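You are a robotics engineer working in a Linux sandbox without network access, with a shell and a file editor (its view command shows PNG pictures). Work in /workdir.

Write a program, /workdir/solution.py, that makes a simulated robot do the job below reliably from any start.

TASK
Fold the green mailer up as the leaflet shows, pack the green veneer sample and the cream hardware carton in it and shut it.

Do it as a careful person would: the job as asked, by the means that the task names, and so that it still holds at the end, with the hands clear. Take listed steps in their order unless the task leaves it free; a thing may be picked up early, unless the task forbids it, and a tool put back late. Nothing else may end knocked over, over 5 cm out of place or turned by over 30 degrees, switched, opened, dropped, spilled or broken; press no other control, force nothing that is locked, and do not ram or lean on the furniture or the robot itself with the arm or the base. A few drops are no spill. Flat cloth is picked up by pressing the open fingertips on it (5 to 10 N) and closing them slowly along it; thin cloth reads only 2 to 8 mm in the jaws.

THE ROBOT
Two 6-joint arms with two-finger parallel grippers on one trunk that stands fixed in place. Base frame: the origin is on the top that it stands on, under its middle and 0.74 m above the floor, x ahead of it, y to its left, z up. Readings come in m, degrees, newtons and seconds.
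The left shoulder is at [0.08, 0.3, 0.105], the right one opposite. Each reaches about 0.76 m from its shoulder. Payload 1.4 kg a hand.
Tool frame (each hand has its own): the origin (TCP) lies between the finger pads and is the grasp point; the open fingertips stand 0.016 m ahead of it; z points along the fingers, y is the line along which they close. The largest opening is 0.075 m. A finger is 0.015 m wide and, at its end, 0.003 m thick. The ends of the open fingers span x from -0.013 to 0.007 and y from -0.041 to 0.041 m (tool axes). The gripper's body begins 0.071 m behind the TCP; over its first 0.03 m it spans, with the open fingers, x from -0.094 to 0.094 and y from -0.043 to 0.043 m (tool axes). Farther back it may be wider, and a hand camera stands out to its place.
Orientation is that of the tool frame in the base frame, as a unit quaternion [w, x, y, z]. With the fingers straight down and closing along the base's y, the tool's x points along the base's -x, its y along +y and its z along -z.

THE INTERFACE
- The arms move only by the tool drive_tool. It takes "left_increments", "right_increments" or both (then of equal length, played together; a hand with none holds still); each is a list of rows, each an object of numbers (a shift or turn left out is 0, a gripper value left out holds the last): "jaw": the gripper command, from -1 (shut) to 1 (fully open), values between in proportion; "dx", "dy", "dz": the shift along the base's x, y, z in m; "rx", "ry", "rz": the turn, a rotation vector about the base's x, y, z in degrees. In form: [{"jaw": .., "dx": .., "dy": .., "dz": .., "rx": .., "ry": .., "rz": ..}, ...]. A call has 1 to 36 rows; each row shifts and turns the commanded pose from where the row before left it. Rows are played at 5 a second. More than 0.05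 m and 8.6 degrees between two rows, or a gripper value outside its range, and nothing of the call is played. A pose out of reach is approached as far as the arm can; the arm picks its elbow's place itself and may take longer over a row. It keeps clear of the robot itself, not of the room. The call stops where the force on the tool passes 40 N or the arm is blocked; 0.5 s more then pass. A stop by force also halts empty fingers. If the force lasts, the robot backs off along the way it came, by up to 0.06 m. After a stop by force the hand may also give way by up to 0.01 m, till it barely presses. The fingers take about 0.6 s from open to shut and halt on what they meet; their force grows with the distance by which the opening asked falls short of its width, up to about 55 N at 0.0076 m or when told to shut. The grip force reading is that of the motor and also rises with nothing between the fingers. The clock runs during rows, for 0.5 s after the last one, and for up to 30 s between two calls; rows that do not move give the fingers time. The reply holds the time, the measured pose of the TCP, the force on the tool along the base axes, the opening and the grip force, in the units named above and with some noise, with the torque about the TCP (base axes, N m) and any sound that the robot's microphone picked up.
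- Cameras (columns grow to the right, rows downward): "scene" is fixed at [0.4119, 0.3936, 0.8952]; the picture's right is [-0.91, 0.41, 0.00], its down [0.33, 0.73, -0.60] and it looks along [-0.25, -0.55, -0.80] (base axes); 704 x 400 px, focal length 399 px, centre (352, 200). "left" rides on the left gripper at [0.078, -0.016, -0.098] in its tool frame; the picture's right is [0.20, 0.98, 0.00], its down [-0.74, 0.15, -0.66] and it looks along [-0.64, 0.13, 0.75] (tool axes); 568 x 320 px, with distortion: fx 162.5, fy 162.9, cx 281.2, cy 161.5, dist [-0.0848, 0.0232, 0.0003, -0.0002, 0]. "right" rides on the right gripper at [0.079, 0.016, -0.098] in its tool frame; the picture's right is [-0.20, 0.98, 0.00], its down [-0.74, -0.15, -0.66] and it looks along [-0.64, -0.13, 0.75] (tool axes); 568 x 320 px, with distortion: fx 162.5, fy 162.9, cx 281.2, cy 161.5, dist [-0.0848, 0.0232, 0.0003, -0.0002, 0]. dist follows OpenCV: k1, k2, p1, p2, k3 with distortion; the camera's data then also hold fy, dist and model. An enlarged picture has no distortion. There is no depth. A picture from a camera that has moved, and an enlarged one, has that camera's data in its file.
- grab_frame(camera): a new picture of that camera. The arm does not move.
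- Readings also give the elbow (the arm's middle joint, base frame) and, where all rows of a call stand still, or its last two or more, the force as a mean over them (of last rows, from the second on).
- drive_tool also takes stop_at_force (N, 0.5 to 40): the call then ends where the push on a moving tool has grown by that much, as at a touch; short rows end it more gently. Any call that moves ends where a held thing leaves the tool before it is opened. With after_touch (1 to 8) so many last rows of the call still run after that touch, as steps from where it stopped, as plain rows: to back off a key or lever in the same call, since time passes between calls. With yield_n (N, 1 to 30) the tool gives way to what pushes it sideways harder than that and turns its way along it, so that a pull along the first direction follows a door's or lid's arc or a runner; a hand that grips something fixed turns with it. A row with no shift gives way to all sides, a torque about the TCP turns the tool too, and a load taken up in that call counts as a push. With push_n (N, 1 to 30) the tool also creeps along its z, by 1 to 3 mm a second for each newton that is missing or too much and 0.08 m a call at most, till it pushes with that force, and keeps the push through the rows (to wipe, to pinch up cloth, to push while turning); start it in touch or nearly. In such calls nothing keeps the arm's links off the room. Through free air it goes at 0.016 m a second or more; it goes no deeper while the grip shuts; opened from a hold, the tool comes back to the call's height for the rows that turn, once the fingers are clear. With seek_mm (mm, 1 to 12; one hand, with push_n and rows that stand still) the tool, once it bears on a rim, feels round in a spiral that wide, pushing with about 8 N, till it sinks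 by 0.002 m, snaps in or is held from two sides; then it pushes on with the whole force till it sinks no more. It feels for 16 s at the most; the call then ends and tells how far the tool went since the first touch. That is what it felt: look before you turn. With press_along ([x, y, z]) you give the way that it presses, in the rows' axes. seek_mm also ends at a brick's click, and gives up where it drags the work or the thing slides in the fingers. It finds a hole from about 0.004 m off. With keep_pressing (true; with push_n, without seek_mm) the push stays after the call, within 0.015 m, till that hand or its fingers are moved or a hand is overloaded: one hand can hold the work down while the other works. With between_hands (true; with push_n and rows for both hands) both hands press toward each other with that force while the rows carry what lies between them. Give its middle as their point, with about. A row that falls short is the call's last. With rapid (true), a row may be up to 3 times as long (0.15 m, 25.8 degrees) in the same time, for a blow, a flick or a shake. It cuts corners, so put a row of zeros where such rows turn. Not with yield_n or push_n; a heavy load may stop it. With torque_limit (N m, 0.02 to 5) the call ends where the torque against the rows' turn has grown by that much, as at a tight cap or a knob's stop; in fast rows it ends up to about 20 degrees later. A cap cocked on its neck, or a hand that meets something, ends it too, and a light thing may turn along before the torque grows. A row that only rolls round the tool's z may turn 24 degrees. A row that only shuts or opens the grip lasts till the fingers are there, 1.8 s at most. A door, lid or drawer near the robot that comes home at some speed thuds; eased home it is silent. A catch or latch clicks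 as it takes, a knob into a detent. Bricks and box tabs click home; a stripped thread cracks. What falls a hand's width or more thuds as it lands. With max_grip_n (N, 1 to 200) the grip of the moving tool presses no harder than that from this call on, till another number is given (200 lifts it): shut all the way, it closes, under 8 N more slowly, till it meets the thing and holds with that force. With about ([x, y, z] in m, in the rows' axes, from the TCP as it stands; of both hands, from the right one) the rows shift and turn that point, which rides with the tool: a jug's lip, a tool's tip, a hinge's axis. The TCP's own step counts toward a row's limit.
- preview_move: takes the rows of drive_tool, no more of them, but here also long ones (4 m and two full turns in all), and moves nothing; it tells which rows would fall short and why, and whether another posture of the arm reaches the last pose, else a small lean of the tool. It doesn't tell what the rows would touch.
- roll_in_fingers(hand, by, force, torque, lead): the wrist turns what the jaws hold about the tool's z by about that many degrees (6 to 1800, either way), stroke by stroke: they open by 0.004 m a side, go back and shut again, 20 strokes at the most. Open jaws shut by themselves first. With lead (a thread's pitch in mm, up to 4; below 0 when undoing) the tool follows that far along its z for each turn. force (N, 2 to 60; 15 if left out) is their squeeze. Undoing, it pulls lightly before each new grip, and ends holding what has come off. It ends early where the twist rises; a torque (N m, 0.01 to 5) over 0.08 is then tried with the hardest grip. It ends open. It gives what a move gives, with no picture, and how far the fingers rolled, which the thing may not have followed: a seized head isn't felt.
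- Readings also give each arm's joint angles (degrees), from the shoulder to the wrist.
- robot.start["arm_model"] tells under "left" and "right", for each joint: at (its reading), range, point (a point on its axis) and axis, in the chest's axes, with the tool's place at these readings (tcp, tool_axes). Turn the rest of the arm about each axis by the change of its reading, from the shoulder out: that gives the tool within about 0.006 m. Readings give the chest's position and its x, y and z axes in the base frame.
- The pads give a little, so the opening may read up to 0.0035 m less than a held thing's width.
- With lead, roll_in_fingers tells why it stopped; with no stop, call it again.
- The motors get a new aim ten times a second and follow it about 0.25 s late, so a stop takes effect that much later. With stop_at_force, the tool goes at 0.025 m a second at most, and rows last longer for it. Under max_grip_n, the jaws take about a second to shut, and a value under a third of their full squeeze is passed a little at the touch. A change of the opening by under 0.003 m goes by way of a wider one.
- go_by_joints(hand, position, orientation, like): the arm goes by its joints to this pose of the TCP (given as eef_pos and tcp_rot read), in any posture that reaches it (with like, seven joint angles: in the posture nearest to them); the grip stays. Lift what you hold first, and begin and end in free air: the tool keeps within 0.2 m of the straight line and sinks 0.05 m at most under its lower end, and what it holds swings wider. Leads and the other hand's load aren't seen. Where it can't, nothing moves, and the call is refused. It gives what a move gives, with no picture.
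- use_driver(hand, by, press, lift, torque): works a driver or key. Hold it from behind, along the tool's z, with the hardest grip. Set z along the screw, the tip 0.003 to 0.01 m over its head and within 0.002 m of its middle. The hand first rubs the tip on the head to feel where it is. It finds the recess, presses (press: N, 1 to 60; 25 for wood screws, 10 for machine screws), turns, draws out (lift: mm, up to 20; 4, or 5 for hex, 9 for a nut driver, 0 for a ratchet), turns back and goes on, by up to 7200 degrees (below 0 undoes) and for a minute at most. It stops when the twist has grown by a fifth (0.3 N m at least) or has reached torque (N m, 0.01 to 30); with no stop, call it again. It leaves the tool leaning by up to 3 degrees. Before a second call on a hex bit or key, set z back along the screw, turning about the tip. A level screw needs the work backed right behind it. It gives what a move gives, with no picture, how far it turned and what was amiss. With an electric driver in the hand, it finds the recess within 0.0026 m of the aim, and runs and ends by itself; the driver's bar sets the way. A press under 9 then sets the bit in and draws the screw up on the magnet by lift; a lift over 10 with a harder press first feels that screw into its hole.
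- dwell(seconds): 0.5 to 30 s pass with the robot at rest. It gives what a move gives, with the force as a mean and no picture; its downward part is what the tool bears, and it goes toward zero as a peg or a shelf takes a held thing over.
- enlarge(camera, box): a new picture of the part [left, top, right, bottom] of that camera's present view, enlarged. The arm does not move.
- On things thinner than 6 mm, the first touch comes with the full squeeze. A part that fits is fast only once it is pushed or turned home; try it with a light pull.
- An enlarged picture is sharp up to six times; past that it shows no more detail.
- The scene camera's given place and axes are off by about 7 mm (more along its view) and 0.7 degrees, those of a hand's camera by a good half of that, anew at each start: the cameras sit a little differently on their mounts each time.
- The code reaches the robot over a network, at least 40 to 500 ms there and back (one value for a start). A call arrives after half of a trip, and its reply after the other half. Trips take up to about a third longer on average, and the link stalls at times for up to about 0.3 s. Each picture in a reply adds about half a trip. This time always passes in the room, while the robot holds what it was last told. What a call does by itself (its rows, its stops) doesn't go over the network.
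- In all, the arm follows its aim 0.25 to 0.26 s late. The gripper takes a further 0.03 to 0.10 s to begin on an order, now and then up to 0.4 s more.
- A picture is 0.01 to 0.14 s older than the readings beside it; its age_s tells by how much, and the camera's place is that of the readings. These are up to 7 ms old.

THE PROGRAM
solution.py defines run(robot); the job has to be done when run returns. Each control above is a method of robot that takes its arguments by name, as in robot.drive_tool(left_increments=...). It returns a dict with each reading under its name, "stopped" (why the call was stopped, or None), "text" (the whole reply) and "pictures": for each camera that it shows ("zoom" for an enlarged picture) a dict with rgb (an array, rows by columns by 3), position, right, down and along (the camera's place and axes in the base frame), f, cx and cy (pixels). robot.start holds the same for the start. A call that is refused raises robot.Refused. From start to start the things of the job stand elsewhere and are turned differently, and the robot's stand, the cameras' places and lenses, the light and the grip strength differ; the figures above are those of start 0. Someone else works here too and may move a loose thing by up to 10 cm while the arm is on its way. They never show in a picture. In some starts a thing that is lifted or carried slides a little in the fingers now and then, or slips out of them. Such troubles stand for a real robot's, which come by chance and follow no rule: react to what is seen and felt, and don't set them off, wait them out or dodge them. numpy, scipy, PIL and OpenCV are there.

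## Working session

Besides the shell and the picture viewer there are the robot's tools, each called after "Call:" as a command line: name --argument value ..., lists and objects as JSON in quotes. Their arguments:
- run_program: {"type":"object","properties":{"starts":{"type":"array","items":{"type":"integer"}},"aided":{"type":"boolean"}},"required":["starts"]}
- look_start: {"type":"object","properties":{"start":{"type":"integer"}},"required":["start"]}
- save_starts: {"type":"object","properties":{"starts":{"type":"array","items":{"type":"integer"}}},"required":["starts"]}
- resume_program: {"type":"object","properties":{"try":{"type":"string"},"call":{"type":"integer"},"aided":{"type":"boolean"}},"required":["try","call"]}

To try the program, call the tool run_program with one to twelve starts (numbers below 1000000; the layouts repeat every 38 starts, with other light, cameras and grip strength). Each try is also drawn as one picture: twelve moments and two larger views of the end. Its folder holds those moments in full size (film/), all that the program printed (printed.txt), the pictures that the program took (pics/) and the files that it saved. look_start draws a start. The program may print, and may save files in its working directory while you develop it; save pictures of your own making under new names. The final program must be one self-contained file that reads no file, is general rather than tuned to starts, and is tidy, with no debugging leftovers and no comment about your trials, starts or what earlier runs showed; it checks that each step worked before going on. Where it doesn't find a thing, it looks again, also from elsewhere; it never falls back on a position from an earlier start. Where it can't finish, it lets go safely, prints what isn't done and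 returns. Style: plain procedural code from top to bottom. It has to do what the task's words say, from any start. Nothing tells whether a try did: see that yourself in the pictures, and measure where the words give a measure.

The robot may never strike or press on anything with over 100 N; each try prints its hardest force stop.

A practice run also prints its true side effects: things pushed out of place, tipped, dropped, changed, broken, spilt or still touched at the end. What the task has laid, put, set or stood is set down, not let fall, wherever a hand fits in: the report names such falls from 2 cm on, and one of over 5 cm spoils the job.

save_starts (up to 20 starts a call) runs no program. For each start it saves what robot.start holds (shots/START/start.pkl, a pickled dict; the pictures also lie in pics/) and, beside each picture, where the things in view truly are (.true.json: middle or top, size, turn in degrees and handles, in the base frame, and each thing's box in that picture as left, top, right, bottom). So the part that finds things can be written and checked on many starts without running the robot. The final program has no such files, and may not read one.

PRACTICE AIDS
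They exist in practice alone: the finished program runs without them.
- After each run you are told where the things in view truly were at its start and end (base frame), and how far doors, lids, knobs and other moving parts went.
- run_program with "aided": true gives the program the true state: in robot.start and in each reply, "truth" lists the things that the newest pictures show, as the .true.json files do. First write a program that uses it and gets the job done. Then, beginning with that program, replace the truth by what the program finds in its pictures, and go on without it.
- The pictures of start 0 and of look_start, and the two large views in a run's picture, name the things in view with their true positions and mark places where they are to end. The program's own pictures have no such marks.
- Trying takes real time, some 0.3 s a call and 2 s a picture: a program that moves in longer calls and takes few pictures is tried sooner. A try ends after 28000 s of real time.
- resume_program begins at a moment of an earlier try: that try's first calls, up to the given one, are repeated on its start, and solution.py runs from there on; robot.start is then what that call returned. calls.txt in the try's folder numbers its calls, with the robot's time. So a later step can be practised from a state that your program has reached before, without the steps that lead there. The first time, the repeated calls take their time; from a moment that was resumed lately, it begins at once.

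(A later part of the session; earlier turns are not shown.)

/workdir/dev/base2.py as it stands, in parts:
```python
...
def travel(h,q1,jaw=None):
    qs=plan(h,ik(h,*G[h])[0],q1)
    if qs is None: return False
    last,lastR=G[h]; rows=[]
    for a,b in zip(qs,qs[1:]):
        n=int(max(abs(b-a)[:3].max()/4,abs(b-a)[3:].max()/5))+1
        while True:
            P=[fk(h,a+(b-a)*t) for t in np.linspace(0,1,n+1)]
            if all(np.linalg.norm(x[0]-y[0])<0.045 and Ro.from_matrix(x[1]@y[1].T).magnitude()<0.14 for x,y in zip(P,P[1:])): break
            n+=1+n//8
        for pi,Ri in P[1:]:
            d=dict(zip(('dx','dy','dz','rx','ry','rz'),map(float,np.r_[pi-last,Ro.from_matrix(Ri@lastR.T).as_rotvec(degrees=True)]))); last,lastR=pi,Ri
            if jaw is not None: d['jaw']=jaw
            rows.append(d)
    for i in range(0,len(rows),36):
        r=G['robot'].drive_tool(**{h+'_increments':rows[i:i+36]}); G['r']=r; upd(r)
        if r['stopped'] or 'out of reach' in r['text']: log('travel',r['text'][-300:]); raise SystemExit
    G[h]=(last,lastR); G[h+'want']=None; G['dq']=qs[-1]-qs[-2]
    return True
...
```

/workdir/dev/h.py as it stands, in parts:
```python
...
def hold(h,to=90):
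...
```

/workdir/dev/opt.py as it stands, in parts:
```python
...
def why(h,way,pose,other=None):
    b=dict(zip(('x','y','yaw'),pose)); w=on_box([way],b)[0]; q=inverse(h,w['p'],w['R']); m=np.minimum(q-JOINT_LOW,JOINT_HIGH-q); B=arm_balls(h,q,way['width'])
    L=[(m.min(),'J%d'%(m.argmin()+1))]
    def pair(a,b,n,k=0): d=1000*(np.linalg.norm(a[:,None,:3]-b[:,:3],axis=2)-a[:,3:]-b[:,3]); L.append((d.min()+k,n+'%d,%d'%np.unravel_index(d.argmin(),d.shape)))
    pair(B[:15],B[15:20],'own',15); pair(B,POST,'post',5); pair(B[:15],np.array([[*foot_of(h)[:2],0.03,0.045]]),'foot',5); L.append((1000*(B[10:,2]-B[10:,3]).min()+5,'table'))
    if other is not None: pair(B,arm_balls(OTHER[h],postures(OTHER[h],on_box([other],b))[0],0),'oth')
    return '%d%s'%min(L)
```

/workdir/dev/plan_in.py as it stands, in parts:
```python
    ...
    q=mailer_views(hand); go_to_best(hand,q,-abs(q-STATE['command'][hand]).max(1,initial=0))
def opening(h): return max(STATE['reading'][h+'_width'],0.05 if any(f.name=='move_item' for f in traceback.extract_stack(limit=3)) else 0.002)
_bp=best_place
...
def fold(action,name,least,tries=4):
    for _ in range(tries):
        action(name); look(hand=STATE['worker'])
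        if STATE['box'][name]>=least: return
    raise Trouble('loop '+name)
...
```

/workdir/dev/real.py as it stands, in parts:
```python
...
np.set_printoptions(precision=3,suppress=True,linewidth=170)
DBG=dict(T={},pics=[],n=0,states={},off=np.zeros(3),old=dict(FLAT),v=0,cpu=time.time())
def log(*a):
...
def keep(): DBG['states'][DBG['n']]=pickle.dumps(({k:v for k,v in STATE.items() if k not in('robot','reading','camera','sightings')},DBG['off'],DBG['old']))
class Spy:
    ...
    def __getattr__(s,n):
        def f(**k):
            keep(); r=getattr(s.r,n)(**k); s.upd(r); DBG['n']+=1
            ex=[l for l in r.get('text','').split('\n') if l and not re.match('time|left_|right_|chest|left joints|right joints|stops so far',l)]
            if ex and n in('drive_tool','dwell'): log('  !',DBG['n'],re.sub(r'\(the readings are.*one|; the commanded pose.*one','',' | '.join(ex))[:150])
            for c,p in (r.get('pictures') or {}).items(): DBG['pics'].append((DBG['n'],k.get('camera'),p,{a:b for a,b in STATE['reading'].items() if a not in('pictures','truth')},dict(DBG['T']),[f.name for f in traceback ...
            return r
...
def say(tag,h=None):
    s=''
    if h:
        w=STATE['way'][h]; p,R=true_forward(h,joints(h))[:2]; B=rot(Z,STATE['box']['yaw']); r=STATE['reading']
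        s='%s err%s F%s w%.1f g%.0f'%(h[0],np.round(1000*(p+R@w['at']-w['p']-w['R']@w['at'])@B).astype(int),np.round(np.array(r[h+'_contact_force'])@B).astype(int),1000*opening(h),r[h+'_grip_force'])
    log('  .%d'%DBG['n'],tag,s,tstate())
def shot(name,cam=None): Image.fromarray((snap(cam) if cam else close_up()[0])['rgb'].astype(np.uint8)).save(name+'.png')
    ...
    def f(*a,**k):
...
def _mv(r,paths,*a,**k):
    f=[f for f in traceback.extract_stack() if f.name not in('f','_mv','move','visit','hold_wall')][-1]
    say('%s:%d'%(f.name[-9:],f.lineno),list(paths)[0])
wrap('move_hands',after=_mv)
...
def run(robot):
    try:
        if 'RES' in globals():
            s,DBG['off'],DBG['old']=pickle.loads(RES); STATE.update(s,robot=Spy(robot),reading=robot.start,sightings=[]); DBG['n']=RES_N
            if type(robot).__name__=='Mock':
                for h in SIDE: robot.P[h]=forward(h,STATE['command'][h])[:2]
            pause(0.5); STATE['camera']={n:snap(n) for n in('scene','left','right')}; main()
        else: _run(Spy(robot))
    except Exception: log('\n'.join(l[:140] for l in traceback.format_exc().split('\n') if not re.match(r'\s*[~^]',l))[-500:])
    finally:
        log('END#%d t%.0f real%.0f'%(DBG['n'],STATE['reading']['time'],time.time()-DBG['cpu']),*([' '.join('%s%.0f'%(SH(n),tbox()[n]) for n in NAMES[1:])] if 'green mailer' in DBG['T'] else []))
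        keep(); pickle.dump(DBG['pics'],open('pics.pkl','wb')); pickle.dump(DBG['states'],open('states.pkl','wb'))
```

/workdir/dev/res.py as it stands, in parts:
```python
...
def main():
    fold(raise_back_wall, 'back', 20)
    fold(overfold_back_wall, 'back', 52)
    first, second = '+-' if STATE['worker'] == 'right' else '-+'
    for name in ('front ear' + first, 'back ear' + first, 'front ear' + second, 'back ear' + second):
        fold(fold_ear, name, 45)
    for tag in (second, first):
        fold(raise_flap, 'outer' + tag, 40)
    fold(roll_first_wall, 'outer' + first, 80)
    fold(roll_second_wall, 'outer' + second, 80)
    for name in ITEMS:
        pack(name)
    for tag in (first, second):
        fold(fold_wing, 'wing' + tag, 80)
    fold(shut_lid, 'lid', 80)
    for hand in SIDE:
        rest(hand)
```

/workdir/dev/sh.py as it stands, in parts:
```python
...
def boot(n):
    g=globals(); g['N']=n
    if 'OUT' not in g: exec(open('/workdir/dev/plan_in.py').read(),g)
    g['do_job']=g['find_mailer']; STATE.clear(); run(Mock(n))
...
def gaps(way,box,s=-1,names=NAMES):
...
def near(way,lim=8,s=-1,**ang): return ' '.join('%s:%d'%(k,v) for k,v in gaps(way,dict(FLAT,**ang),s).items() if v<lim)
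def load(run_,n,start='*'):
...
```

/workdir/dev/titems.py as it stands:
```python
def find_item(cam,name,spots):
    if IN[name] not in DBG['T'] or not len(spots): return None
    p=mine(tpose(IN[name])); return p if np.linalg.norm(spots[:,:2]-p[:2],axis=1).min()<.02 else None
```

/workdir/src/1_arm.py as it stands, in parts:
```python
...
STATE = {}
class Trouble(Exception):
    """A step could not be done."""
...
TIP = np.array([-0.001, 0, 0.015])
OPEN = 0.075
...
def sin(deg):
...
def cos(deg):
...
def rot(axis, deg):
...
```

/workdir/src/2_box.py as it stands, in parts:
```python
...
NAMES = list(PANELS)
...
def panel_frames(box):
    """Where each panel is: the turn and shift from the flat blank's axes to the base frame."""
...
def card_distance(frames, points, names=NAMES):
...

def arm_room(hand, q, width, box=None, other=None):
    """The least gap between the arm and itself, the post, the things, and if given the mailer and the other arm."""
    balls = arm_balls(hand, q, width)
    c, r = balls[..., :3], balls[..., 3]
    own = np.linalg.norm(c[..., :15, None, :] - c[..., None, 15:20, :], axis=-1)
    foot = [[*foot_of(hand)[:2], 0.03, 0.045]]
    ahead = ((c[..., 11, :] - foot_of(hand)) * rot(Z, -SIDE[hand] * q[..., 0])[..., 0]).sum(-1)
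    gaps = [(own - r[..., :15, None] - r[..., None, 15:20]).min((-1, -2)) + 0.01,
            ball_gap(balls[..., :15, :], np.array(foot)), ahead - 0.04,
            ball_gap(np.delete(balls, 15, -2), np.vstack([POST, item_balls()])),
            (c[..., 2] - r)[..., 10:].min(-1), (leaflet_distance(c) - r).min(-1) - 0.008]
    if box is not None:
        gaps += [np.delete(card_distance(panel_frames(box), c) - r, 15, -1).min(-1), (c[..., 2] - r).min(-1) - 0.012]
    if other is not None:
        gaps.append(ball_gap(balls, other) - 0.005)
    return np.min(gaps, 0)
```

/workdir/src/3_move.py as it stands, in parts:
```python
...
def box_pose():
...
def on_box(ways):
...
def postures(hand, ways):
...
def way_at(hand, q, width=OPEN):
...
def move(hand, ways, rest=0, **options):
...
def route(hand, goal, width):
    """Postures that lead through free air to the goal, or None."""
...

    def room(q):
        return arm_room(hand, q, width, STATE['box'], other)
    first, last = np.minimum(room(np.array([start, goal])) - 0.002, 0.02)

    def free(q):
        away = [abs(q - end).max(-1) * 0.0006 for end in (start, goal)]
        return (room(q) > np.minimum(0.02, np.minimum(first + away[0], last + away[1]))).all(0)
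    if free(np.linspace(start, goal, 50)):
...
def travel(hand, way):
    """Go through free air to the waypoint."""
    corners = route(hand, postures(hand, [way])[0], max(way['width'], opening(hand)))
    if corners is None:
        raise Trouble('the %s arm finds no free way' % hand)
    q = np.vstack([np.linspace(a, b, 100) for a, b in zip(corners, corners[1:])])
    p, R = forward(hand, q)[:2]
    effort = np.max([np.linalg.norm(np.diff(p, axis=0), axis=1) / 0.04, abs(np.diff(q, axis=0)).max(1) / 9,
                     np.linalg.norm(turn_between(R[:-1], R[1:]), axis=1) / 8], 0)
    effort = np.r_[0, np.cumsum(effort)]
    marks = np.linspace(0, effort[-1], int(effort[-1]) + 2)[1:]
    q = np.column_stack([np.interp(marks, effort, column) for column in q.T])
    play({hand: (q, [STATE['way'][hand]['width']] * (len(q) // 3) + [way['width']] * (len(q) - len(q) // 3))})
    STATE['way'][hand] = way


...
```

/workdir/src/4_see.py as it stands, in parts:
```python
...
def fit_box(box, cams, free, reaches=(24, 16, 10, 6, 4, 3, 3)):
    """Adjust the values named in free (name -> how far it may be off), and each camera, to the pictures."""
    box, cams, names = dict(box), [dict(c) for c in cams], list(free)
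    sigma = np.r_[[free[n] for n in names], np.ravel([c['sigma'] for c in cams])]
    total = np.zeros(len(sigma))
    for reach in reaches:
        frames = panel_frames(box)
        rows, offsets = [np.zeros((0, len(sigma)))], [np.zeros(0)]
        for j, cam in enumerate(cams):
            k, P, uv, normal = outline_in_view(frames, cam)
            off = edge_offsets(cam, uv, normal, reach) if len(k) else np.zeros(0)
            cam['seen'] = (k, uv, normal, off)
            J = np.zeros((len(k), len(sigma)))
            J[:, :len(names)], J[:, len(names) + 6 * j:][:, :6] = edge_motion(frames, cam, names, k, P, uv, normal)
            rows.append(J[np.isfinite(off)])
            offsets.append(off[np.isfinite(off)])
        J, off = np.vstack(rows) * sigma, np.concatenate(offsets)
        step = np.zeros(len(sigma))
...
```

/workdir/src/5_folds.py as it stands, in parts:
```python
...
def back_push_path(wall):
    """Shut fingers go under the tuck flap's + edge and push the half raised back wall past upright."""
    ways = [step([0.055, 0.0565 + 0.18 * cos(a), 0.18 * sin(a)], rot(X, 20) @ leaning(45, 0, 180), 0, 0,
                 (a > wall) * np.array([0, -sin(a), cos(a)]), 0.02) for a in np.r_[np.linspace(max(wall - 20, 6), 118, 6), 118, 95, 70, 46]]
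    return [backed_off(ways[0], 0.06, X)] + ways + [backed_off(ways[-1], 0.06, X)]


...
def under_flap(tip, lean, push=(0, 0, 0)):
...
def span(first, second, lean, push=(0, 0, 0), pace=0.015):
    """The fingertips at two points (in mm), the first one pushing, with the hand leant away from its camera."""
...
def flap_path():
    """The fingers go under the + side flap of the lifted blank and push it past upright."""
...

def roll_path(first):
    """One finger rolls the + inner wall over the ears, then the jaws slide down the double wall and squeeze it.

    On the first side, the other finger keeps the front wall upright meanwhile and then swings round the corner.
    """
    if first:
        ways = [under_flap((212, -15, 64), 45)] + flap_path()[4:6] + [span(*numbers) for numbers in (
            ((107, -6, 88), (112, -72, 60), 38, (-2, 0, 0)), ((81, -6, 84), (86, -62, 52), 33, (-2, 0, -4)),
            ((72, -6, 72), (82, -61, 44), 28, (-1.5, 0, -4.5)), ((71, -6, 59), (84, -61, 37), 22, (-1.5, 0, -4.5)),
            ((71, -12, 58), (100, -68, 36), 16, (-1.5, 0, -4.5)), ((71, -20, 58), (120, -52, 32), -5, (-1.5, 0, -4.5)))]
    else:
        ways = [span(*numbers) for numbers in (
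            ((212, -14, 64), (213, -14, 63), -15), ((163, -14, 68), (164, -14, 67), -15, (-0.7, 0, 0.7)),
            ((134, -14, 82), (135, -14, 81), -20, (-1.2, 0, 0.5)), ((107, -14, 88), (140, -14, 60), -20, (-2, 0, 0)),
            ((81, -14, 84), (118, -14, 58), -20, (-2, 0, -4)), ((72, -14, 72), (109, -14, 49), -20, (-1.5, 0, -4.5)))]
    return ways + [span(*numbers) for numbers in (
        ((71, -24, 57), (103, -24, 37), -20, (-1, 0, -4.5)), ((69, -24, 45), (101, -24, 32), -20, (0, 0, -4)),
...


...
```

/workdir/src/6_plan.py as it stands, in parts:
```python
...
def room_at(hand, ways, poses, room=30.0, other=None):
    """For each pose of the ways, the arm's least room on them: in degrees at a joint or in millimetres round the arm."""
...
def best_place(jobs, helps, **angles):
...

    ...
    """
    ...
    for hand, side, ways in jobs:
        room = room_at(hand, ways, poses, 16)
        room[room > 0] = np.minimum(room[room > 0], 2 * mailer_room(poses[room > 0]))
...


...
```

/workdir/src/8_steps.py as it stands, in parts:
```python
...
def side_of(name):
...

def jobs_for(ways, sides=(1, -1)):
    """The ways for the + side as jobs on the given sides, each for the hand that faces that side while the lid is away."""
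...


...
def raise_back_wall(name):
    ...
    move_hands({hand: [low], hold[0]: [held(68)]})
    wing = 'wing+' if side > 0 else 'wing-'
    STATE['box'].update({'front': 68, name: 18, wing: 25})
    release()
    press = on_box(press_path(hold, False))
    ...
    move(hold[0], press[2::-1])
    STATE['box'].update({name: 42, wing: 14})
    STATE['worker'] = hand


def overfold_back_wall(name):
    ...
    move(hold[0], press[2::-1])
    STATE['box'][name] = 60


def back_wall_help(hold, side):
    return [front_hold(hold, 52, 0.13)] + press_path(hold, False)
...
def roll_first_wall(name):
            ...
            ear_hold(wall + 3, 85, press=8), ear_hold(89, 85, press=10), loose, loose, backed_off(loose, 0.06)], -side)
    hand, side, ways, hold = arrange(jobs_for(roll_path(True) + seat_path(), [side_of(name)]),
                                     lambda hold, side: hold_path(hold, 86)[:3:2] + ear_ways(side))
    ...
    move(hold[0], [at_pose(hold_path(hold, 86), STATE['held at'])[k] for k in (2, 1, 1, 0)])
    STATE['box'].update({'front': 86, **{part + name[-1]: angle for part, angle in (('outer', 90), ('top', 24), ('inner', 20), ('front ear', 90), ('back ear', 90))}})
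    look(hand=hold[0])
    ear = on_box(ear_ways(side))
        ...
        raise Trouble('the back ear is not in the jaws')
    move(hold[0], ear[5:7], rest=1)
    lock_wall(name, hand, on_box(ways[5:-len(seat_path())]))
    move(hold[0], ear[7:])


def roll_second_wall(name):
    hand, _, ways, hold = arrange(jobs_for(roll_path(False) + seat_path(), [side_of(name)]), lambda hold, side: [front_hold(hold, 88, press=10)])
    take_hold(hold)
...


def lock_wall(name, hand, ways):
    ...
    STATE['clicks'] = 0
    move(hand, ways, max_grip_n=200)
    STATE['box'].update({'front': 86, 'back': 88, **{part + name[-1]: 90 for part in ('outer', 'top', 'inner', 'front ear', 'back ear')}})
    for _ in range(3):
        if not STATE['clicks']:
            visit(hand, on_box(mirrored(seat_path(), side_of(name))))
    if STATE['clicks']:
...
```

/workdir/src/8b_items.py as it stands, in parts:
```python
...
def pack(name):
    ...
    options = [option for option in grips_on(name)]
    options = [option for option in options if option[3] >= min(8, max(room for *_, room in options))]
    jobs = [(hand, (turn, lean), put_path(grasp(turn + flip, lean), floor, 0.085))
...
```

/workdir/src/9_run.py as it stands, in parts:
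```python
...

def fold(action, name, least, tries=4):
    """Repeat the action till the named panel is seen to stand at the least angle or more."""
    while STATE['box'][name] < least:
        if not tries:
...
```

```bash
cd /workdir && ./lg - 26 v
```

```text
== 058_start26

>#151 overfold_back_wall ; plan r16(26,0,-78) -1 125; .154 take_hold:1355 r err[-2 1 2] F[0 0 0] w2.0 g60 F=67; .155 bring:1372 r err[-1 -2 2] F[0 -1 1] w2.0 g60 ; l#158 l 0.85 M26,-0,-78 e1,0,0 ; .159 release:1345 r err[0 0 -3] F[0 1 1] w39.9 g0 tilt2 F=58; .162 back_wall:1469 l err[-1 -3 0] F[0 0 18] w0.0 g42 B=22; .164 back_wall:1470 r err[-1 -2 1] F[0 0 0] w0.0 g46 B=51; .165 back_wall:1471 l err[0 1 -3] F[-1 1 0] w0.0 g43 ; l#168 l 0.87 M26,0,-74 e1,1,0 ;
>#168 fold_ear front ear-; plan l16(27,0,-78) 1 125; .171 take_hold:1355 r err[-1 1 3] F[0 0 0] w2.0 g60 F=67 B=48; .172 bring:1372 r err[-3 -1 2] F[-1 0 0] w2.0 g60 ; l#175 l 0.90 M27,-0,-78 e1,0,0 ; .176 fold_ear:1482 r err[0 -3 -1] F[0 -1 13] w2.0 g60 F=89; .178 fold_ear:1483 l err[0 0 -3] F[1 -1 -1] w0.0 g46 fe-=62; l#181 l 0.73 M27,-0,-79 e1,1,0 ;
>#181 fold_ear back ear-; plan l16(27,0,-90) 1 125; .183 bring:1372 r err[-3 5 4] F[0 1 -1] w2.0 g60 F=85; l#186 l 0.73 M28,-0,-90 e2,0,0 ; .187 fold_ear:1482 r err[3 1 -1] F[1 -1 12] w2.0 g60 F=88; .189 fold_ear:1483 l err[0 -1 -2] F[0 -1 0] w0.0 g46 be-=53; l#192 l 0.69 M28,-1,-90 e1,0,0 ;
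>#192 fold_ear front ear+; plan r16(27,-0,-89) -1 125; .193 release:1345 r err[0 -2 -2] F[-1 -1 -1] w39.9 g0 F=58; l#197 l 0.86 M28,-0,-90 e-1,0,0 ; .199 take_hold:1355 l err[1 0 1] F[-1 0 1] w2.0 g60 F=67; .200 fold_ear:1482 l err[-2 -4 -2] F[0 0 12] w2.0 g60 F=90; .202 fold_ear:1483 r err[-1 -3 -2] F[0 0 1] w0.0 g44 fe+=62; l#205 r 0.76 M27,-0,-90 e2,0,0 ;
>#205 fold_ear back ear+; plan r16(27,-0,-89) -1 125; .206 fold_ear:1482 l err[-2 -3 -2] F[0 -1 12] w2.0 g59 ; .208 fold_ear:1483 r err[-1 -2 -1] F[0 0 0] w0.0 g46 be+=56; l#211 r 0.71 M27,-0,-90 e-1,1,0 ;
>#211 raise_flap outer+; plan r16(27,0,-84) -1 125; .213 bring:1372 l err[2 5 2] F[0 0 2] w2.0 g59 F=85; l#216 r 0.81 M28,-1,-85 e-1,-1,0 ; .218 aise_flap:1493 r err[0 -2 2] F[-1 0 1] w0.0 g44 ; .219 aise_flap:1494 l err[-5 -1 -6] F[1 0 -1] w2.0 g60 tilt35 F=36; .220 aise_flap:1495 r err[4 2 -1] F[3 1 0] w0.0 g44 tilt33 ; .221 aise_flap:1496 r err[3 2 -3] F[1 0 1] w0.0 g45 F=55 o+=16 t+=12 i+=11; .222 aise_flap:1497 r err[-2 -2 1] F[0 0 0] w0.0 g44 B=44 o+=48 t+=1 i+=1; l#225 r 0.82 M28,0,-83 e-1,2,0 ;
>#225 raise_flap outer-; plan l16(27,0,-96) 1 125; .226 release:1345 l err[-2 1 -3] F[0 0 -1] w40.1 g0 ; l#230 r 0.83 M28,-0,-84 e-2,2,1 ; .232 take_hold:1355 r err[-2 1 3] F[-1 0 1] w2.0 g60 F=67 o+=43 fe+=64; .233 bring:1372 r err[-2 2 3] F[0 0 0] w2.0 g60 ; l#236 l 0.79 M28,-0,-96 e0,0,0 ; .238 aise_flap:1493 l err[-1 1 0] F[1 0 0] w0.0 g41 ; .239 aise_flap:1494 r err[4 -3 -4] F[0 0 -1] w2.0 g60 tilt34 F=36; .240 aise_flap:1495 l err[-6 4 -4] F[-2 1 0] w0.0 g41 tilt31 F=40 o-=3; .241 aise_flap:1496 l err[-4 5 -4] F[-1 0 1] w0.0 g41 F=55 o-=17 t-=12 i-=12; .242 aise_flap:1497 l err[2 -1 -1] F[1 0 -1] w0.0 g40 o-=49 t-=1 i-=1 be-=55; l#245 l 0.84 M27,-1,-97 e1,0,-1 ;
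>#245 roll_first_wall outer-; plan l10(27,-0,-97) 1 125; .246 irst_wall:1511 r err[1 -2 2] F[2 -1 10] w2.0 g60 F=67 o-=43; .248 irst_wall:1512 l err[1 2 3] F[-3 2 -1] w71.6 g0 o-=90 fe-=89 be-=89; .249 irst_wall:1513 r err[1 -2 1] F[2 -1 12] w2.0 g60 F=88 o+=35 fe+=83; .250 irst_wall:1514 l err[-3 -1 -5] F[-3 1 4] w64.9 g1 t-=41 i-=14 be-=98; .251 irst_wall:1516 r err[-1 -2 -3] F[0 0 0] w40.1 g0 ; l#254 r 0.57 M27,-1,-97 e0,-2,0 ~fe+63 ~t-24; .256 irst_wall:1520 r err[-1 0 2] F[1 1 -1] w2.0 g60 be+=61; .257 irst_wall:1523 r err[-1 -3 1] F[-1 0 10] w2.0 g60 be+=85 t-=44 i-=11 be-=90; .259 lock_wall:1539 l err[-1 0 -4] F[1 1 1] w29.9 g0 F=85 fe+=74 t-=71 i-=108 w-=18; ! 261 heard: click, click; .261 lock_wall:1543 l err[0 -1 -3] F[0 1 1] w29.9 g0 F=88 B=88 o+=32 fe+=81 be+=83 t-=88 i-=91; .262 irst_wall:1525 r err[1 -2 -2] F[0 0 -1] w16.0 g0 ; l#265 l 0.64 M26,-1,-94 e1,5,0 ~fe+63 ~be+57 ~o-94;
>#265 roll_second_wall outer+; plan r15(27,3,-102) -1 125; .268 take_hold:1355 l err[0 1 1] F[0 -1 1] w2.0 g60 ; .269 bring:1372 l err[3 1 1] F[0 -1 0] w2.0 g60 ; l#272 r 0.40 M27,2,-103 e-1,0,-1 ~fe+63 ~be+57; l#275 r 0.41 M27,2,-103 e0,0,0 ~fe+63 ~be+57; l#278 r 0.72 M27,2,-103 e-1,0,0 ~fe+63 ~be+57; .280 bring:1372 l err[2 4 1] F[0 0 0] w2.0 g60 ; l#283 r 0.66 M28,3,-103 e-2,1,0 ~fe+63 ~be+57; .284 cond_wall:1531 l err[0 1 -1] F[2 0 10] w2.0 g59 ; .287 lock_wall:1539 r err[-1 -2 -1] F[1 0 -1] w30.3 g0 o+=9 fe+=62 be+=57; ! 289 stopped in row 18 (right hand): the force on the tool passed its limit at 40 N ;
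TROUBLE#289 a move was cut short move_hands>play;ndling of the above exception, another exception occurred:;;Traceback (most recent call last):; File "solution.py", line 1830, in run; pause(0.5); STATE['camera']={n:snap(n) for n in('scene','left','right')}; main(); File "solution.py", line 1850, in main; fold(roll_second_wall, 'outer' + second, 80); File "solution.py", line 1700, in fold; free_hands(); File "solution.py", line 1858, in free_hands; def free_hands(): shot('trouble'); raise RuntimeError('stop');RuntimeError: stop;;
END#290 t721 real847 F86 B87 L0 T1 o+10 t+0 i+-0 fe+62 be+57 w+-0 o-90 t-88 i-91 fe-90 be-90 w-18;
```

```bash
cd /workdir && nproc; ls -ld --time-style=full-iso runs/*start3[345] | cut -c24-; for d in runs/*start3[345]; do ls -l --time-style=full-iso $d/calls.txt $d/solution.py | cut -c24-; tail -1 $d/calls.txt; grep -o "real[0-9]*" $d/log.txt; done | tail -12
```

```text
2
t 4096 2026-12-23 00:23:55.876323578 +0000 runs/003_start33
t 4096 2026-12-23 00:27:00.392331361 +0000 runs/004_start34
t 4096 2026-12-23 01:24:50.896477741 +0000 runs/018_start35
t 4096 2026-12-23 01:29:30.448489532 +0000 runs/019_start35
t 255 1970-01-01 00:00:00.000000000 +0000 runs/003_start33/calls.txt
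t 955 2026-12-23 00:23:30.915936482 +0000 runs/003_start33/solution.py
15 8.1 s dwell
t 1133 1970-01-01 00:00:00.000000000 +0000 runs/004_start34/calls.txt
t 2659 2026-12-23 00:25:25.880811911 +0000 runs/004_start34/solution.py
56 75.6 s drive_tool
t    38 1970-01-01 00:00:00.000000000 +0000 runs/018_start35/calls.txt
t 11941 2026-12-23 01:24:40.761997049 +0000 runs/018_start35/solution.py
2 1.6 s drive_tool
t  1875 1970-01-01 00:00:00.000000000 +0000 runs/019_start35/calls.txt
t 12064 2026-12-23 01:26:25.838175845 +0000 runs/019_start35/solution.py
95 156.9 s drive_tool
grep: runs/004_start34/log.txt: No such file or directory
```

```bash
cd /workdir && ./ed <<'E'
sub(5,"def roll_path(first):","def roll_path(first, flap):",
'''    if first:
        ways = [under_flap((212, -15, 64), 45)] + flap_path()[4:6] + [span(''','''    low = np.clip(126 * sin(flap) - 32, 20, 58)
    under = np.array([(max(195, 116 + 126 * cos(flap)), -15, low), (185, -15, max(low, 47)), (163, -15, 68), (134, -11, 82)])
    pushes = [(0, 0, 0), (0, 0, 0), (-0.7, 0, 0.7), (-1.2, 0, 0.5)]
    if first:
        ways = [under_flap(tip, 45, push) for tip, push in zip(under, pushes)] + [span(''',
'''        ways = [span(*numbers) for numbers in (
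            ((212, -14, 64), (213, -14, 63), -15), ((163, -14, 68), (164, -14, 67), -15, (-0.7, 0, 0.7)),
            ((134, -14, 82), (135, -14, 81), -20, (-1.2, 0, 0.5)), ((107, -14, 88), (140, -14, 60), -20, (-2, 0, 0)),
            ((81, -14, 84), (118, -14, 58), -20, (-2, 0, -4)), ((72, -14, 72), (109, -14, 49), -20, (-1.5, 0, -4.5)))]
''','''        ways = [span(tip, tip + (1, 0, -1), -15, push) for tip, push in zip(under, pushes)] + [span(*numbers) for numbers in (
            ((107, -14, 88), (140, -14, 60), -20, (-2, 0, 0)), ((81, -14, 84), (118, -14, 58), -20, (-2, 0, -4)),
            ((72, -14, 72), (109, -14, 49), -20, (-1.5, 0, -4.5)))]
''')
sub(6,"room_at(hand, ways, poses, 16)","room_at(hand, ways, poses, 13)")
sub('8b',"min(8, max(room","min(5, max(room")
sub(8,"roll_path(True)","roll_path(True, STATE['box'][name] - 5)","roll_path(False)","roll_path(False, STATE['box'][name])",
"""    STATE['box'].update({'front': 86, **{part + name[-1]: angle for part, angle in (('outer', 90), ('top', 24), ('inner', 20), ('front ear', 90), ('back ear', 90))}})
""","""    STATE['box']['front'] = 86
    expect(side, outer=90, top=35, inner=15, front_ear=90, back_ear=95)
    expect(-side, outer=35, front_ear=82)
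""",
"""    move(hold[0], ear[5:7], rest=1)
""","""    move(hold[0], ear[5:7], rest=1)
    STATE['box']['back'] = 88
    expect(-side, outer=32, back_ear=82)
""",
"""    move(hand, ways, max_grip_n=200)
    STATE['box'].update({'front': 86, 'back': 88, **{part + name[-1]: 90 for part in ('outer', 'top', 'inner', 'front ear', 'back ear')}})
    for _ in range(3):
        if not STATE['clicks']:
""","""    move(hand, ways[:-3], max_grip_n=200)
    if not 0.006 < opening(hand) < 0.014:
        raise Trouble('the side wall has not rolled over')
    move(hand, ways[-3:])
    expect(side_of(name), outer=90, top=90, inner=90, front_ear=90, back_ear=90)
    for _ in range(3):
        if STATE['clicks'] < 2:
""",
'''def jobs_for(''','''def expect(side, **angles):
    """Note the angles that the panels on that side should now have."""
    STATE['box'].update({name.replace('_', ' ') + ('+' if side > 0 else '-'): angle for name, angle in angles.items()})


def jobs_for(''',
"""    wing = 'wing+' if side > 0 else 'wing-'
    STATE['box'].update({'front': 68, name: 18, wing: 25})
""","""    STATE['box'].update({'front': 68, name: 18})
    expect(side, wing=22)
""","STATE['box'].update({name: 42, wing: 14})","STATE['box'][name] = 27","STATE['box'][name] = 60\n\n\ndef back_wall_help","STATE['box'][name] = 52\n\n\ndef back_wall_help")
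sub(9,"def fold(action, name, least, tries=4):","def fold(action, name, least=None, tries=4):",
"seen to stand at the least angle or more.","seen to stand at the least angle or more, or else till it has locked.",
"while STATE['box'][name] < least:","while STATE['box'][name] < least if least else name not in STATE['locked']:",
"'outer' + first, 80","'outer' + first","'outer' + second, 80","'outer' + second","'back', 52","'back', 45")
sub(5,"118, 6), 118","121, 6), 121")
sub('dev/real.py',"keep(); r=getattr(s.r,n)(**k);","keep(); t0=time.time(); r=getattr(s.r,n)(**k); DBG['tt'][n[:5]]=DBG['tt'].get(n[:5],0)+np.array([1,time.time()-t0]);","DBG=dict(","DBG=dict(tt={},",
"        keep(); pickle.dump(","        log('cpu%.0f'%time.process_time(),*['%s %d:%d'%(k,*v) for k,v in DBG['tt'].items()]); keep(); pickle.dump(",
"s='%s err%s F%s w%.1f g%.0f'%(h[0],","s='%s%sF%sw%.0f'%(h[0],",",1000*opening(h),r[h+'_grip_force'])",",1000*opening(h))","say('%s:%d'%(f.name[-9:],f.lineno)","say(f.name[:2]+str(f.lineno)[-3:]",
"    except Exception: log(","    except SystemExit: pass\n    except Exception: log(")
sub('dev/stop.py',"RuntimeError('stop')","SystemExit")
sub('dev/plan_in.py',"if STATE['box'][name]>=least: return","if not least: STATE['locked'].append(name)\n        if STATE['box'][name]>=(least or 0): return","else 0.002)","else 0.009 if any(f.name=='lock_wall' for f in traceback.extract_stack(limit=2)) else 0.002)")
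E
cat >> rs <<'E'
if len(sys.argv)>5: open('/workdir/dev/res.py','a').write('_main=main\ndef main():\n    %s\n    _main()\n'%sys.argv[5])
E
./rs 58 265 roll_second_wall 26 "expect(1,outer=32,front_ear=82,back_ear=82)"; ./mk dev/real.py dev/titems.py dev/res.py dev/stop.py
```

```text
(no output)
```

Call:
resume_program --try "058_start26" --call 265 --aided true

```text
start 26: the program ran to its end; ended at 697 s after 15 calls; force stops 0; side effects: sample box front is still touched; sample box right front ear is still touched; picture: runs/059_start26/film.png
truly, at the start (base frame, m): green mailer middle [0.246, -0.018, 0.002], turned 49.0 degrees; green veneer sample middle [0.312, -0.277, 0.008], turned -155.0 degrees; green mailer inside top [0.243, -0.016, 0.003], turned 49.0 degrees; cream hardware carton middle [0.254, 0.339, 0.009], turned 5.0 degrees; green mailer right inner wall middle [0.373, 0.131, 0.002], turned to 0.0 degrees (shut 90.0, open 0.0); green mailer right wall top middle [0.352, 0.105, 0.002], turned to 0.0 degrees (shut 90.0, open 0.0); green mailer left front ear middle [0.233, -0.165, 0.002], turned to -0.0 degrees (shut 90.0, open 0.0); green mailer right back ear middle [0.259, 0.128, 0.002], turned to 0.0 degrees (shut 90.0, open 0.0); green mailer right outer wall middle [0.33, 0.08, 0.002], turned to -0.0 degrees (shut 90.0, open 0.0); green mailer front wall middle [0.312, -0.075, 0.002], turned to 0.0 degrees (shut 90.0, open 0.0); green mailer right lid wing middle [0.186, 0.177, 0.002], turned to 0.0 degrees (shut 90.0, open 0.0); green mailer right front ear middle [0.389, 0.017, 0.002], turned to -0.0 degrees (shut 90.0, open 0.0); green mailer left outer wall middle [0.162, -0.116, 0.002], turned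 to -0.0 degrees (shut 90.0, open 0.0); green mailer left wall top middle [0.14, -0.142, 0.002], turned to 0.0 degrees (shut 90.0, open 0.0); green mailer left inner wall middle [0.118, -0.167, 0.002], turned to 0.0 degrees (shut 90.0, open 0.0); green mailer back wall middle [0.18, 0.038, 0.002], turned to -0.0 degrees (shut 90.0, open 0.0)
truly, at the end (base frame, m): green mailer middle [0.287, 0.033, 0.002], turned -103.0 degrees; green veneer sample middle [0.299, -0.484, 0.008], turned -135.0 degrees; green mailer inside top [0.291, 0.032, 0.003], turned -103.0 degrees; cream hardware carton middle [-0.051, 0.389, 0.009], turned 44.0 degrees; green mailer right front ear middle [0.233, -0.052, 0.032], turned to 89.8 degrees (shut 90.0, open 0.0); green mailer right outer wall middle [0.258, -0.092, 0.006], turned to 8.8 degrees (shut 90.0, open 0.0); green mailer front wall middle [0.231, 0.046, 0.032], turned to 87.4 degrees (shut 90.0, open 0.0); green mailer right back ear middle [0.298, -0.081, 0.032], turned to 56.8 degrees (shut 90.0, open 0.0); green mailer left inner wall middle [0.308, 0.122, 0.033], turned to 91.1 degrees (shut 90.0, open 0.0); green mailer right wall top middle [0.25, -0.125, 0.011], turned to -0.2 degrees (shut 90.0, open 0.0); green mailer left outer wall middle [0.31, 0.129, 0.032], turned to 89.5 degrees (shut 90.0, open 0.0); green mailer left wall top middle [0.309, 0.126, 0.063], turned to 88.2 degrees (shut 90.0, open 0.0); green mailer left back ear middle [0.341, 0.118, 0.032], turned to 89.5 degrees (shut 90.0, open 0.0); green mailer right inner wall middle [0.243, -0.157, 0.016], turned to -0.3 degrees (shut 90.0, open 0.0); green mailer back wall middle [0.343, 0.02, 0.032], turned to 87.5 degrees (shut 90.0, open 0.0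); green mailer right lid wing middle [0.322, -0.088, 0.118], turned to -0.1 degrees (shut 90.0, open 0.0)
truly, parts that move: green mailer right inner wall turns from 90 (shut) to 0 (open) degrees: 0 at the start, -1.4 to 11.1 on the way, -0.3 at the end; green mailer right wall top turns from 90 (shut) to 0 (open) degrees: 0 at the start, -1.7 to 11.9 on the way, -0.2 at the end; green mailer left front ear turns from 90 (shut) to 0 (open) degrees: -0 at the start, -0 to 90.1 on the way, 89.5 at the end; green mailer right back ear turns from 90 (shut) to 0 (open) degrees: 0 at the start, 0 to 85 on the way, 56.8 at the end; green mailer right outer wall turns from 90 (shut) to 0 (open) degrees: -0 at the start, -0 to 48.3 on the way, 8.8 at the end; green mailer front wall turns from 90 (shut) to 0 (open) degrees: 0 at the start, 0 to 89.8 on the way, 87.4 at the end; green mailer right lid wing turns from 90 (shut) to 0 (open) degrees: 0 at the start, -0.1 to 0.1 on the way, -0.1 at the end; green mailer right front ear turns from 90 (shut) to 0 (open) degrees: -0 at the start, -0 to 89.8 on the way, 89.8 at the end
Folding the outer+ panel: the side wall has not rolled over.
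```

```bash
cd /workdir; ./lg - 26 v
```

```text
== 059_start26

>#269 roll_second_wall outer+; plan r13(29,5,-102) -1 125; .272 ta357 l[0 1 1]F[1 0 1]w2 fe-=0 be-=0; .273 br374 l[3 1 1]F[0 -2 1]w2 ; l#276 r 0.62 M29,3,-103 e-1,3,0 be-=90 ~fe-89; .277 ro542 l[1 -1 -1]F[2 -1 11]w2 ; .279 lo550 r[2 -6 0]F[-1 -1 1]w2 o+=9 fe+=90 be+=57;
TROUBLE#279 the side wall has not rolled over roll_second_wall>lock_wall;
END#280 t697 real624 F87 B88 L0 T1 o+9 t+-0 i+-0 fe+90 be+57 w+-0 o-90 t-88 i-91 fe-0 be-90 w-18;cpu10 dwell 1:1 grab_ 4:5 drive 8:45 enlar 2:2;
```

```bash
cd /workdir && ls runs/059_start26/film runs/059_start26/pics | tail -22 | tr '\n' ' '; python3 - <<'E'
exec(open('dev/sh.py').read())
load(59,277); print({k:round(v) for k,v in STATE['box'].items() if k[-1]=='+'})
for w in roll_path(False,STATE['box']['outer+'])[:6]: print(np.round(1000*(w['p']+w['R']@w['at'])),w['R'][:,2],w['R'][:,0],near(w,8,**{'outer+':32}))
E
python3 dev/mont.py - 1 0.8 trouble
```

```text
06_548s.png 07_578s.png 08_610s.png 09_662s.png 10_697s.png 11_697s.png  runs/059_start26/pics: 314_zoom.json 314_zoom.png 316_scene.json 316_scene.png 317_left.json 317_left.png 318_right.json 318_right.png 324_right.json 324_right.png 325_zoom.json 325_zoom.png 330_zoom.json 330_zoom.png {'outer+': 33, 'top+': 0, 'inner+': 0, 'front ear+': 82, 'back ear+': 82, 'wing+': 0}
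[222. -15.  36.] [-0.683  0.259 -0.683] [-0.183 -0.966 -0.183] 
[185. -15.  47.] [-0.683  0.259 -0.683] [-0.183 -0.966 -0.183] inner+:-1
[163. -15.  68.] [-0.683  0.259 -0.683] [-0.183 -0.966 -0.183] 
[134. -11.  82.] [-0.683  0.259 -0.683] [-0.183 -0.966 -0.183] 
[107. -14.  88.] [-0.608  0.342 -0.717] [-0.221 -0.94  -0.261] 
[ 81. -14.  84.] [-0.54   0.342 -0.769] [-0.197 -0.94  -0.28 ] 
```

View /workdir/tmp/a.png

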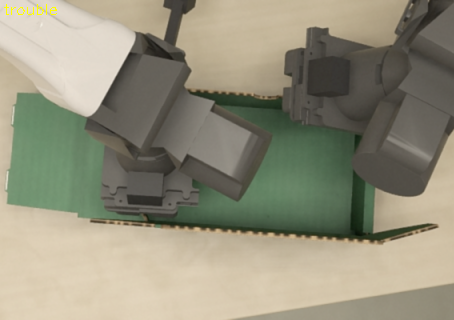

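```bash
cd /workdir && cat > dev/slow.py <<'E'
_mh=move_hands
def move_hands(paths,rest=0,**k):
    if not any(f.name in SLOW for f in traceback.extract_stack()): return _mh(paths,rest,**k)
    n=len(list(paths.values())[0])
    for i in range(n):
        if SHOTS: shot('s%03d'%DBG['n'])
        _mh({h:w[i:i+1] for h,w in paths.items()},rest*(i==n-1),**k)
E
echo "SLOW=['lock_wall']; SHOTS=1" > tmp/o.py; ./mk dev/real.py dev/titems.py dev/res.py dev/stop.py dev/slow.py tmp/o.py
```

```text
(no output)
```

Call:
resume_program --try "058_start26" --call 265 --aided true

```text
start 26: the program ran to its end; ended at 714 s after 42 calls; force stops 0; side effects: sample box front is still touched; sample box right front ear is still touched; picture: runs/060_start26/film.png
truly, at the start (base frame, m): green mailer middle [0.246, -0.018, 0.002], turned 49.0 degrees; green veneer sample middle [0.312, -0.277, 0.008], turned -155.0 degrees; green mailer inside top [0.243, -0.016, 0.003], turned 49.0 degrees; cream hardware carton middle [0.254, 0.339, 0.009], turned 5.0 degrees; green mailer right inner wall middle [0.373, 0.131, 0.002], turned to 0.0 degrees (shut 90.0, open 0.0); green mailer right wall top middle [0.352, 0.105, 0.002], turned to 0.0 degrees (shut 90.0, open 0.0); green mailer left front ear middle [0.233, -0.165, 0.002], turned to -0.0 degrees (shut 90.0, open 0.0); green mailer right back ear middle [0.259, 0.128, 0.002], turned to 0.0 degrees (shut 90.0, open 0.0); green mailer right outer wall middle [0.33, 0.08, 0.002], turned to -0.0 degrees (shut 90.0, open 0.0); green mailer front wall middle [0.312, -0.075, 0.002], turned to 0.0 degrees (shut 90.0, open 0.0); green mailer right lid wing middle [0.186, 0.177, 0.002], turned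 to 0.0 degrees (shut 90.0, open 0.0); green mailer right front ear middle [0.389, 0.017, 0.002], turned to -0.0 degrees (shut 90.0, open 0.0); green mailer left outer wall middle [0.162, -0.116, 0.002], turned to -0.0 degrees (shut 90.0, open 0.0); green mailer left wall top middle [0.14, -0.142, 0.002], turned to 0.0 degrees (shut 90.0, open 0.0); green mailer left inner wall middle [0.118, -0.167, 0.002], turned to 0.0 degrees (shut 90.0, open 0.0); green mailer back wall middle [0.18, 0.038, 0.002], turned to -0.0 degrees (shut 90.0, open 0.0)
truly, at the end (base frame, m): green mailer middle [0.288, 0.033, 0.002], turned -103.0 degrees; green veneer sample middle [0.299, -0.484, 0.008], turned -135.0 degrees; green mailer inside top [0.292, 0.032, 0.003], turned -103.0 degrees; cream hardware carton middle [-0.051, 0.389, 0.009], turned 44.0 degrees; green mailer right front ear middle [0.234, -0.053, 0.032], turned to 89.3 degrees (shut 90.0, open 0.0); green mailer right outer wall middle [0.259, -0.092, 0.007], turned to 9.5 degrees (shut 90.0, open 0.0); green mailer front wall middle [0.232, 0.046, 0.032], turned to 87.4 degrees (shut 90.0, open 0.0); green mailer right back ear middle [0.3, -0.081, 0.032], turned to 56.8 degrees (shut 90.0, open 0.0); green mailer left inner wall middle [0.308, 0.122, 0.033], turned to 91.1 degrees (shut 90.0, open 0.0); green mailer right wall top middle [0.251, -0.125, 0.012], turned to 0.3 degrees (shut 90.0, open 0.0); green mailer left outer wall middle [0.31, 0.129, 0.032], turned to 89.5 degrees (shut 90.0, open 0.0); green mailer left wall top middle [0.309, 0.126, 0.063], turned to 88.2 degrees (shut 90.0, open 0.0); green mailer left back ear middle [0.342, 0.118, 0.032], turned to 89.5 degrees (shut 90.0, open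 0.0); green mailer right inner wall middle [0.244, -0.157, 0.018], turned to 0.1 degrees (shut 90.0, open 0.0); green mailer back wall middle [0.344, 0.02, 0.032], turned to 87.0 degrees (shut 90.0, open 0.0); green mailer right lid wing middle [0.324, -0.088, 0.118], turned to -0.1 degrees (shut 90.0, open 0.0)
truly, parts that move: green mailer right inner wall turns from 90 (shut) to 0 (open) degrees: 0 at the start, -1.5 to 1.1 on the way, 0.1 at the end; green mailer right wall top turns from 90 (shut) to 0 (open) degrees: 0 at the start, -1.8 to 1 on the way, 0.3 at the end; green mailer left front ear turns from 90 (shut) to 0 (open) degrees: -0 at the start, -0 to -0 on the way, -0 at the end; green mailer right back ear turns from 90 (shut) to 0 (open) degrees: 0 at the start, 0 to 81.9 on the way, 56.8 at the end; green mailer right outer wall turns from 90 (shut) to 0 (open) degrees: -0 at the start, -0 to 32.5 on the way, 9.5 at the end; green mailer front wall turns from 90 (shut) to 0 (open) degrees: 0 at the start, 0 to 87.8 on the way, 87.4 at the end; green mailer right lid wing turns from 90 (shut) to 0 (open) degrees: 0 at the start, -0.1 to 0 on the way, -0.1 at the end; green mailer right front ear turns from 90 (shut) to 0 (open) degrees: -0 at the start, -0 to 89.3 on the way, 89.3 at the end
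Folding the outer+ panel: the side wall has not rolled over.
```

```bash
cd /workdir; ./lg - 26 v; python3 dev/mont.py - 3 0.55 's27*' 's28*'
```

```text
== 060_start26

>#269 roll_second_wall outer+; plan r13(29,5,-102) -1 125; .272 mo873 l[0 1 1]F[0 1 2]w2 fe-=0 be-=0; .273 mo873 l[2 1 1]F[0 0 1]w2 ; l#276 r 0.54 M29,3,-103 e1,2,0 be-=90 ~fe-89; .277 mo873 l[0 0 -1]F[1 -1 13]w2 ; .280 mo877 r[0 -4 -2]F[1 1 0]w0 o+=15 t+=-2 i+=-2 fe+=70 be+=72; .282 mo877 r[-3 -1 5]F[-1 0 0]w0 ; .284 mo877 r[-4 -2 6]F[1 0 0]w0 ; .286 mo877 r[-6 -3 8]F[1 0 -1]w43 ; .288 mo877 r[10 -10 -17]F[0 0 0]w45 ; .290 mo877 r[15 -11 -19]F[-1 0 0]w43 ; .292 mo877 r[16 -10 -19]F[-1 0 0]w38 ; .294 mo877 r[19 -9 -17]F[0 0 0]w35 ; .296 mo877 r[11 -7 -9]F[0 -1 0]w32 be+=69; .298 mo877 r[10 -11 -3]F[2 -1 2]w30 o+=0 fe+=73 be+=57; .300 mo877 r[8 -9 -2]F[2 -1 1]w29 o+=4 fe+=76; .302 mo877 r[2 -4 0]F[-2 0 0]w2 o+=9 fe+=89; .304 mo877 r[2 -5 0]F[-2 0 0]w2 ; .306 mo877 r[2 -5 0]F[-1 0 0]w2 ;
TROUBLE#306 the side wall has not rolled over roll_second_wall>lock_wall;
END#307 t714 real108 F87 B87 L0 T1 o+10 t+0 i+0 fe+89 be+57 w+-0 o-90 t-88 i-91 fe-0 be-90 w-18;cpu10 dwell 1:1 grab_ 4:4 drive 21:72 enlar 16:18;
```

View /workdir/tmp/a.png

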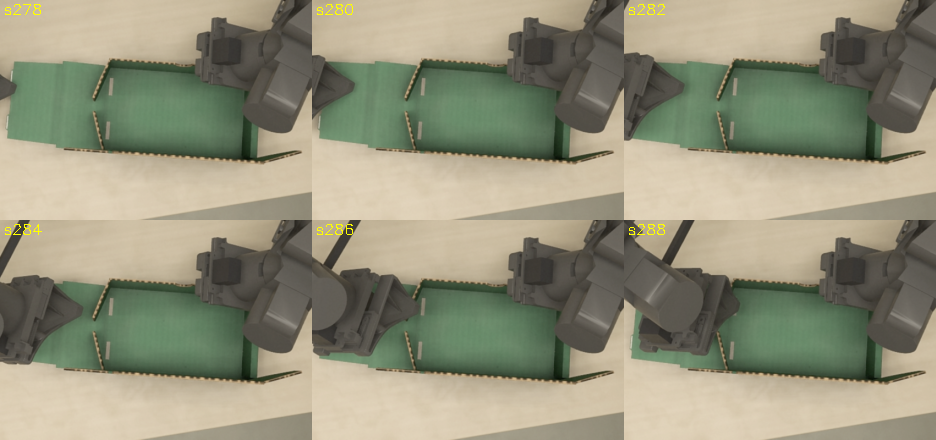

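```bash
cd /workdir && python3 - <<'E'
exec(open('dev/sh.py').read())
d=load(60,277); w=on_box(roll_path(False,33))[0]; c=route('right',postures('right',[w])[0],OPEN); B=rot(Z,STATE['box']['yaw'])
print(len(c))
for q in np.linspace(c[-2],c[-1],16)[-5:]:
    w=way_at('right',q,0); w=dict(w,p=(w['p']-box_pose()*[1,1,0])@B,R=B.T@w['R']); print(np.round(1000*(w['p']+w['R']@TIP)),near(w,30,**{'outer+':32}))
for p in pickle.load(open(d+'/pics.pkl','rb'))[:7]: print(p[0],p[4]['green mailer right outer wall']['now'],end='; ')
E
```

```text
4
[213.  -1.  60.] inner+:5
[215.  -4.  54.] inner+:11
[218.  -8.  48.] inner+:17
[220. -11.  42.] inner+:23
[222. -15.  36.] inner+:28
267 32.5; 268 32.5; 269 32.5; 275 32.5; 276 32.5; 279 15.2; 281 15.3; 
```

```bash
cd /workdir && ./ed <<'E'
sub(2,'''def arm_room(hand, q, width, box=None, other=None):
    """The least gap between the arm and itself, the post, the things, and if given the mailer and the other arm."""''',
'''def arm_gaps(hand, q, width, box=None, other=None):
    """The gaps between the arm and itself, the post, the things, and if given the mailer's panels and the other arm."""''',
'''        gaps += [np.delete(card_distance(panel_frames(box), c) - r, 15, -1).min(-1), (c[..., 2] - r).min(-1) - 0.012]
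''','''        frames = panel_frames(box)
        gaps += [np.delete(card_distance(frames, c, [name]) - r, 15, -1).min(-1) for name in NAMES]
        gaps.append((c[..., 2] - r).min(-1) - 0.012)
''',
'''    return np.min(gaps, 0)
''','''    return np.stack(gaps, -1)


def arm_room(hand, q, width, box=None, other=None):
    return arm_gaps(hand, q, width, box, other).min(-1)
''')
sub(3,'''    def room(q):
        return arm_room(hand, q, width, STATE['box'], other)
    first, last = np.minimum(room(np''','''    def gaps(q):
        return arm_gaps(hand, q, width, STATE['box'], other)
    first, last = np.minimum(gaps(np''',
"abs(q - end).max(-1) * 0.0006","abs(q - end).max(-1, keepdims=True) * 0.0006",
"return (room(q) > np.minimum(0.02, np.minimum(first + away[0], last + away[1]))).all(0)","return (gaps(q) > np.minimum(0.02, np.minimum(first + away[0], last + away[1]))).all((0, -1))",
"max(way['width'], opening(hand)))","way['width'])",
"[STATE['way'][hand]['width']] * (len(q) // 3) + [way['width']] * (len(q) - len(q) // 3))})",
"np.where(marks < marks[-1] / 3, min(way['width'], STATE['way'][hand]['width']), way['width']))})")
sub(5,"116 + 126 * cos(flap)","125 + 126 * cos(flap)","126 * sin(flap) - 32","126 * sin(flap) - 36")
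sub('dev/real.py',"not in('f','_mv',","not in('f','_mv','move_hands',")
E
./mk dev/real.py dev/titems.py dev/res.py dev/stop.py
```

```text
(no output)
```

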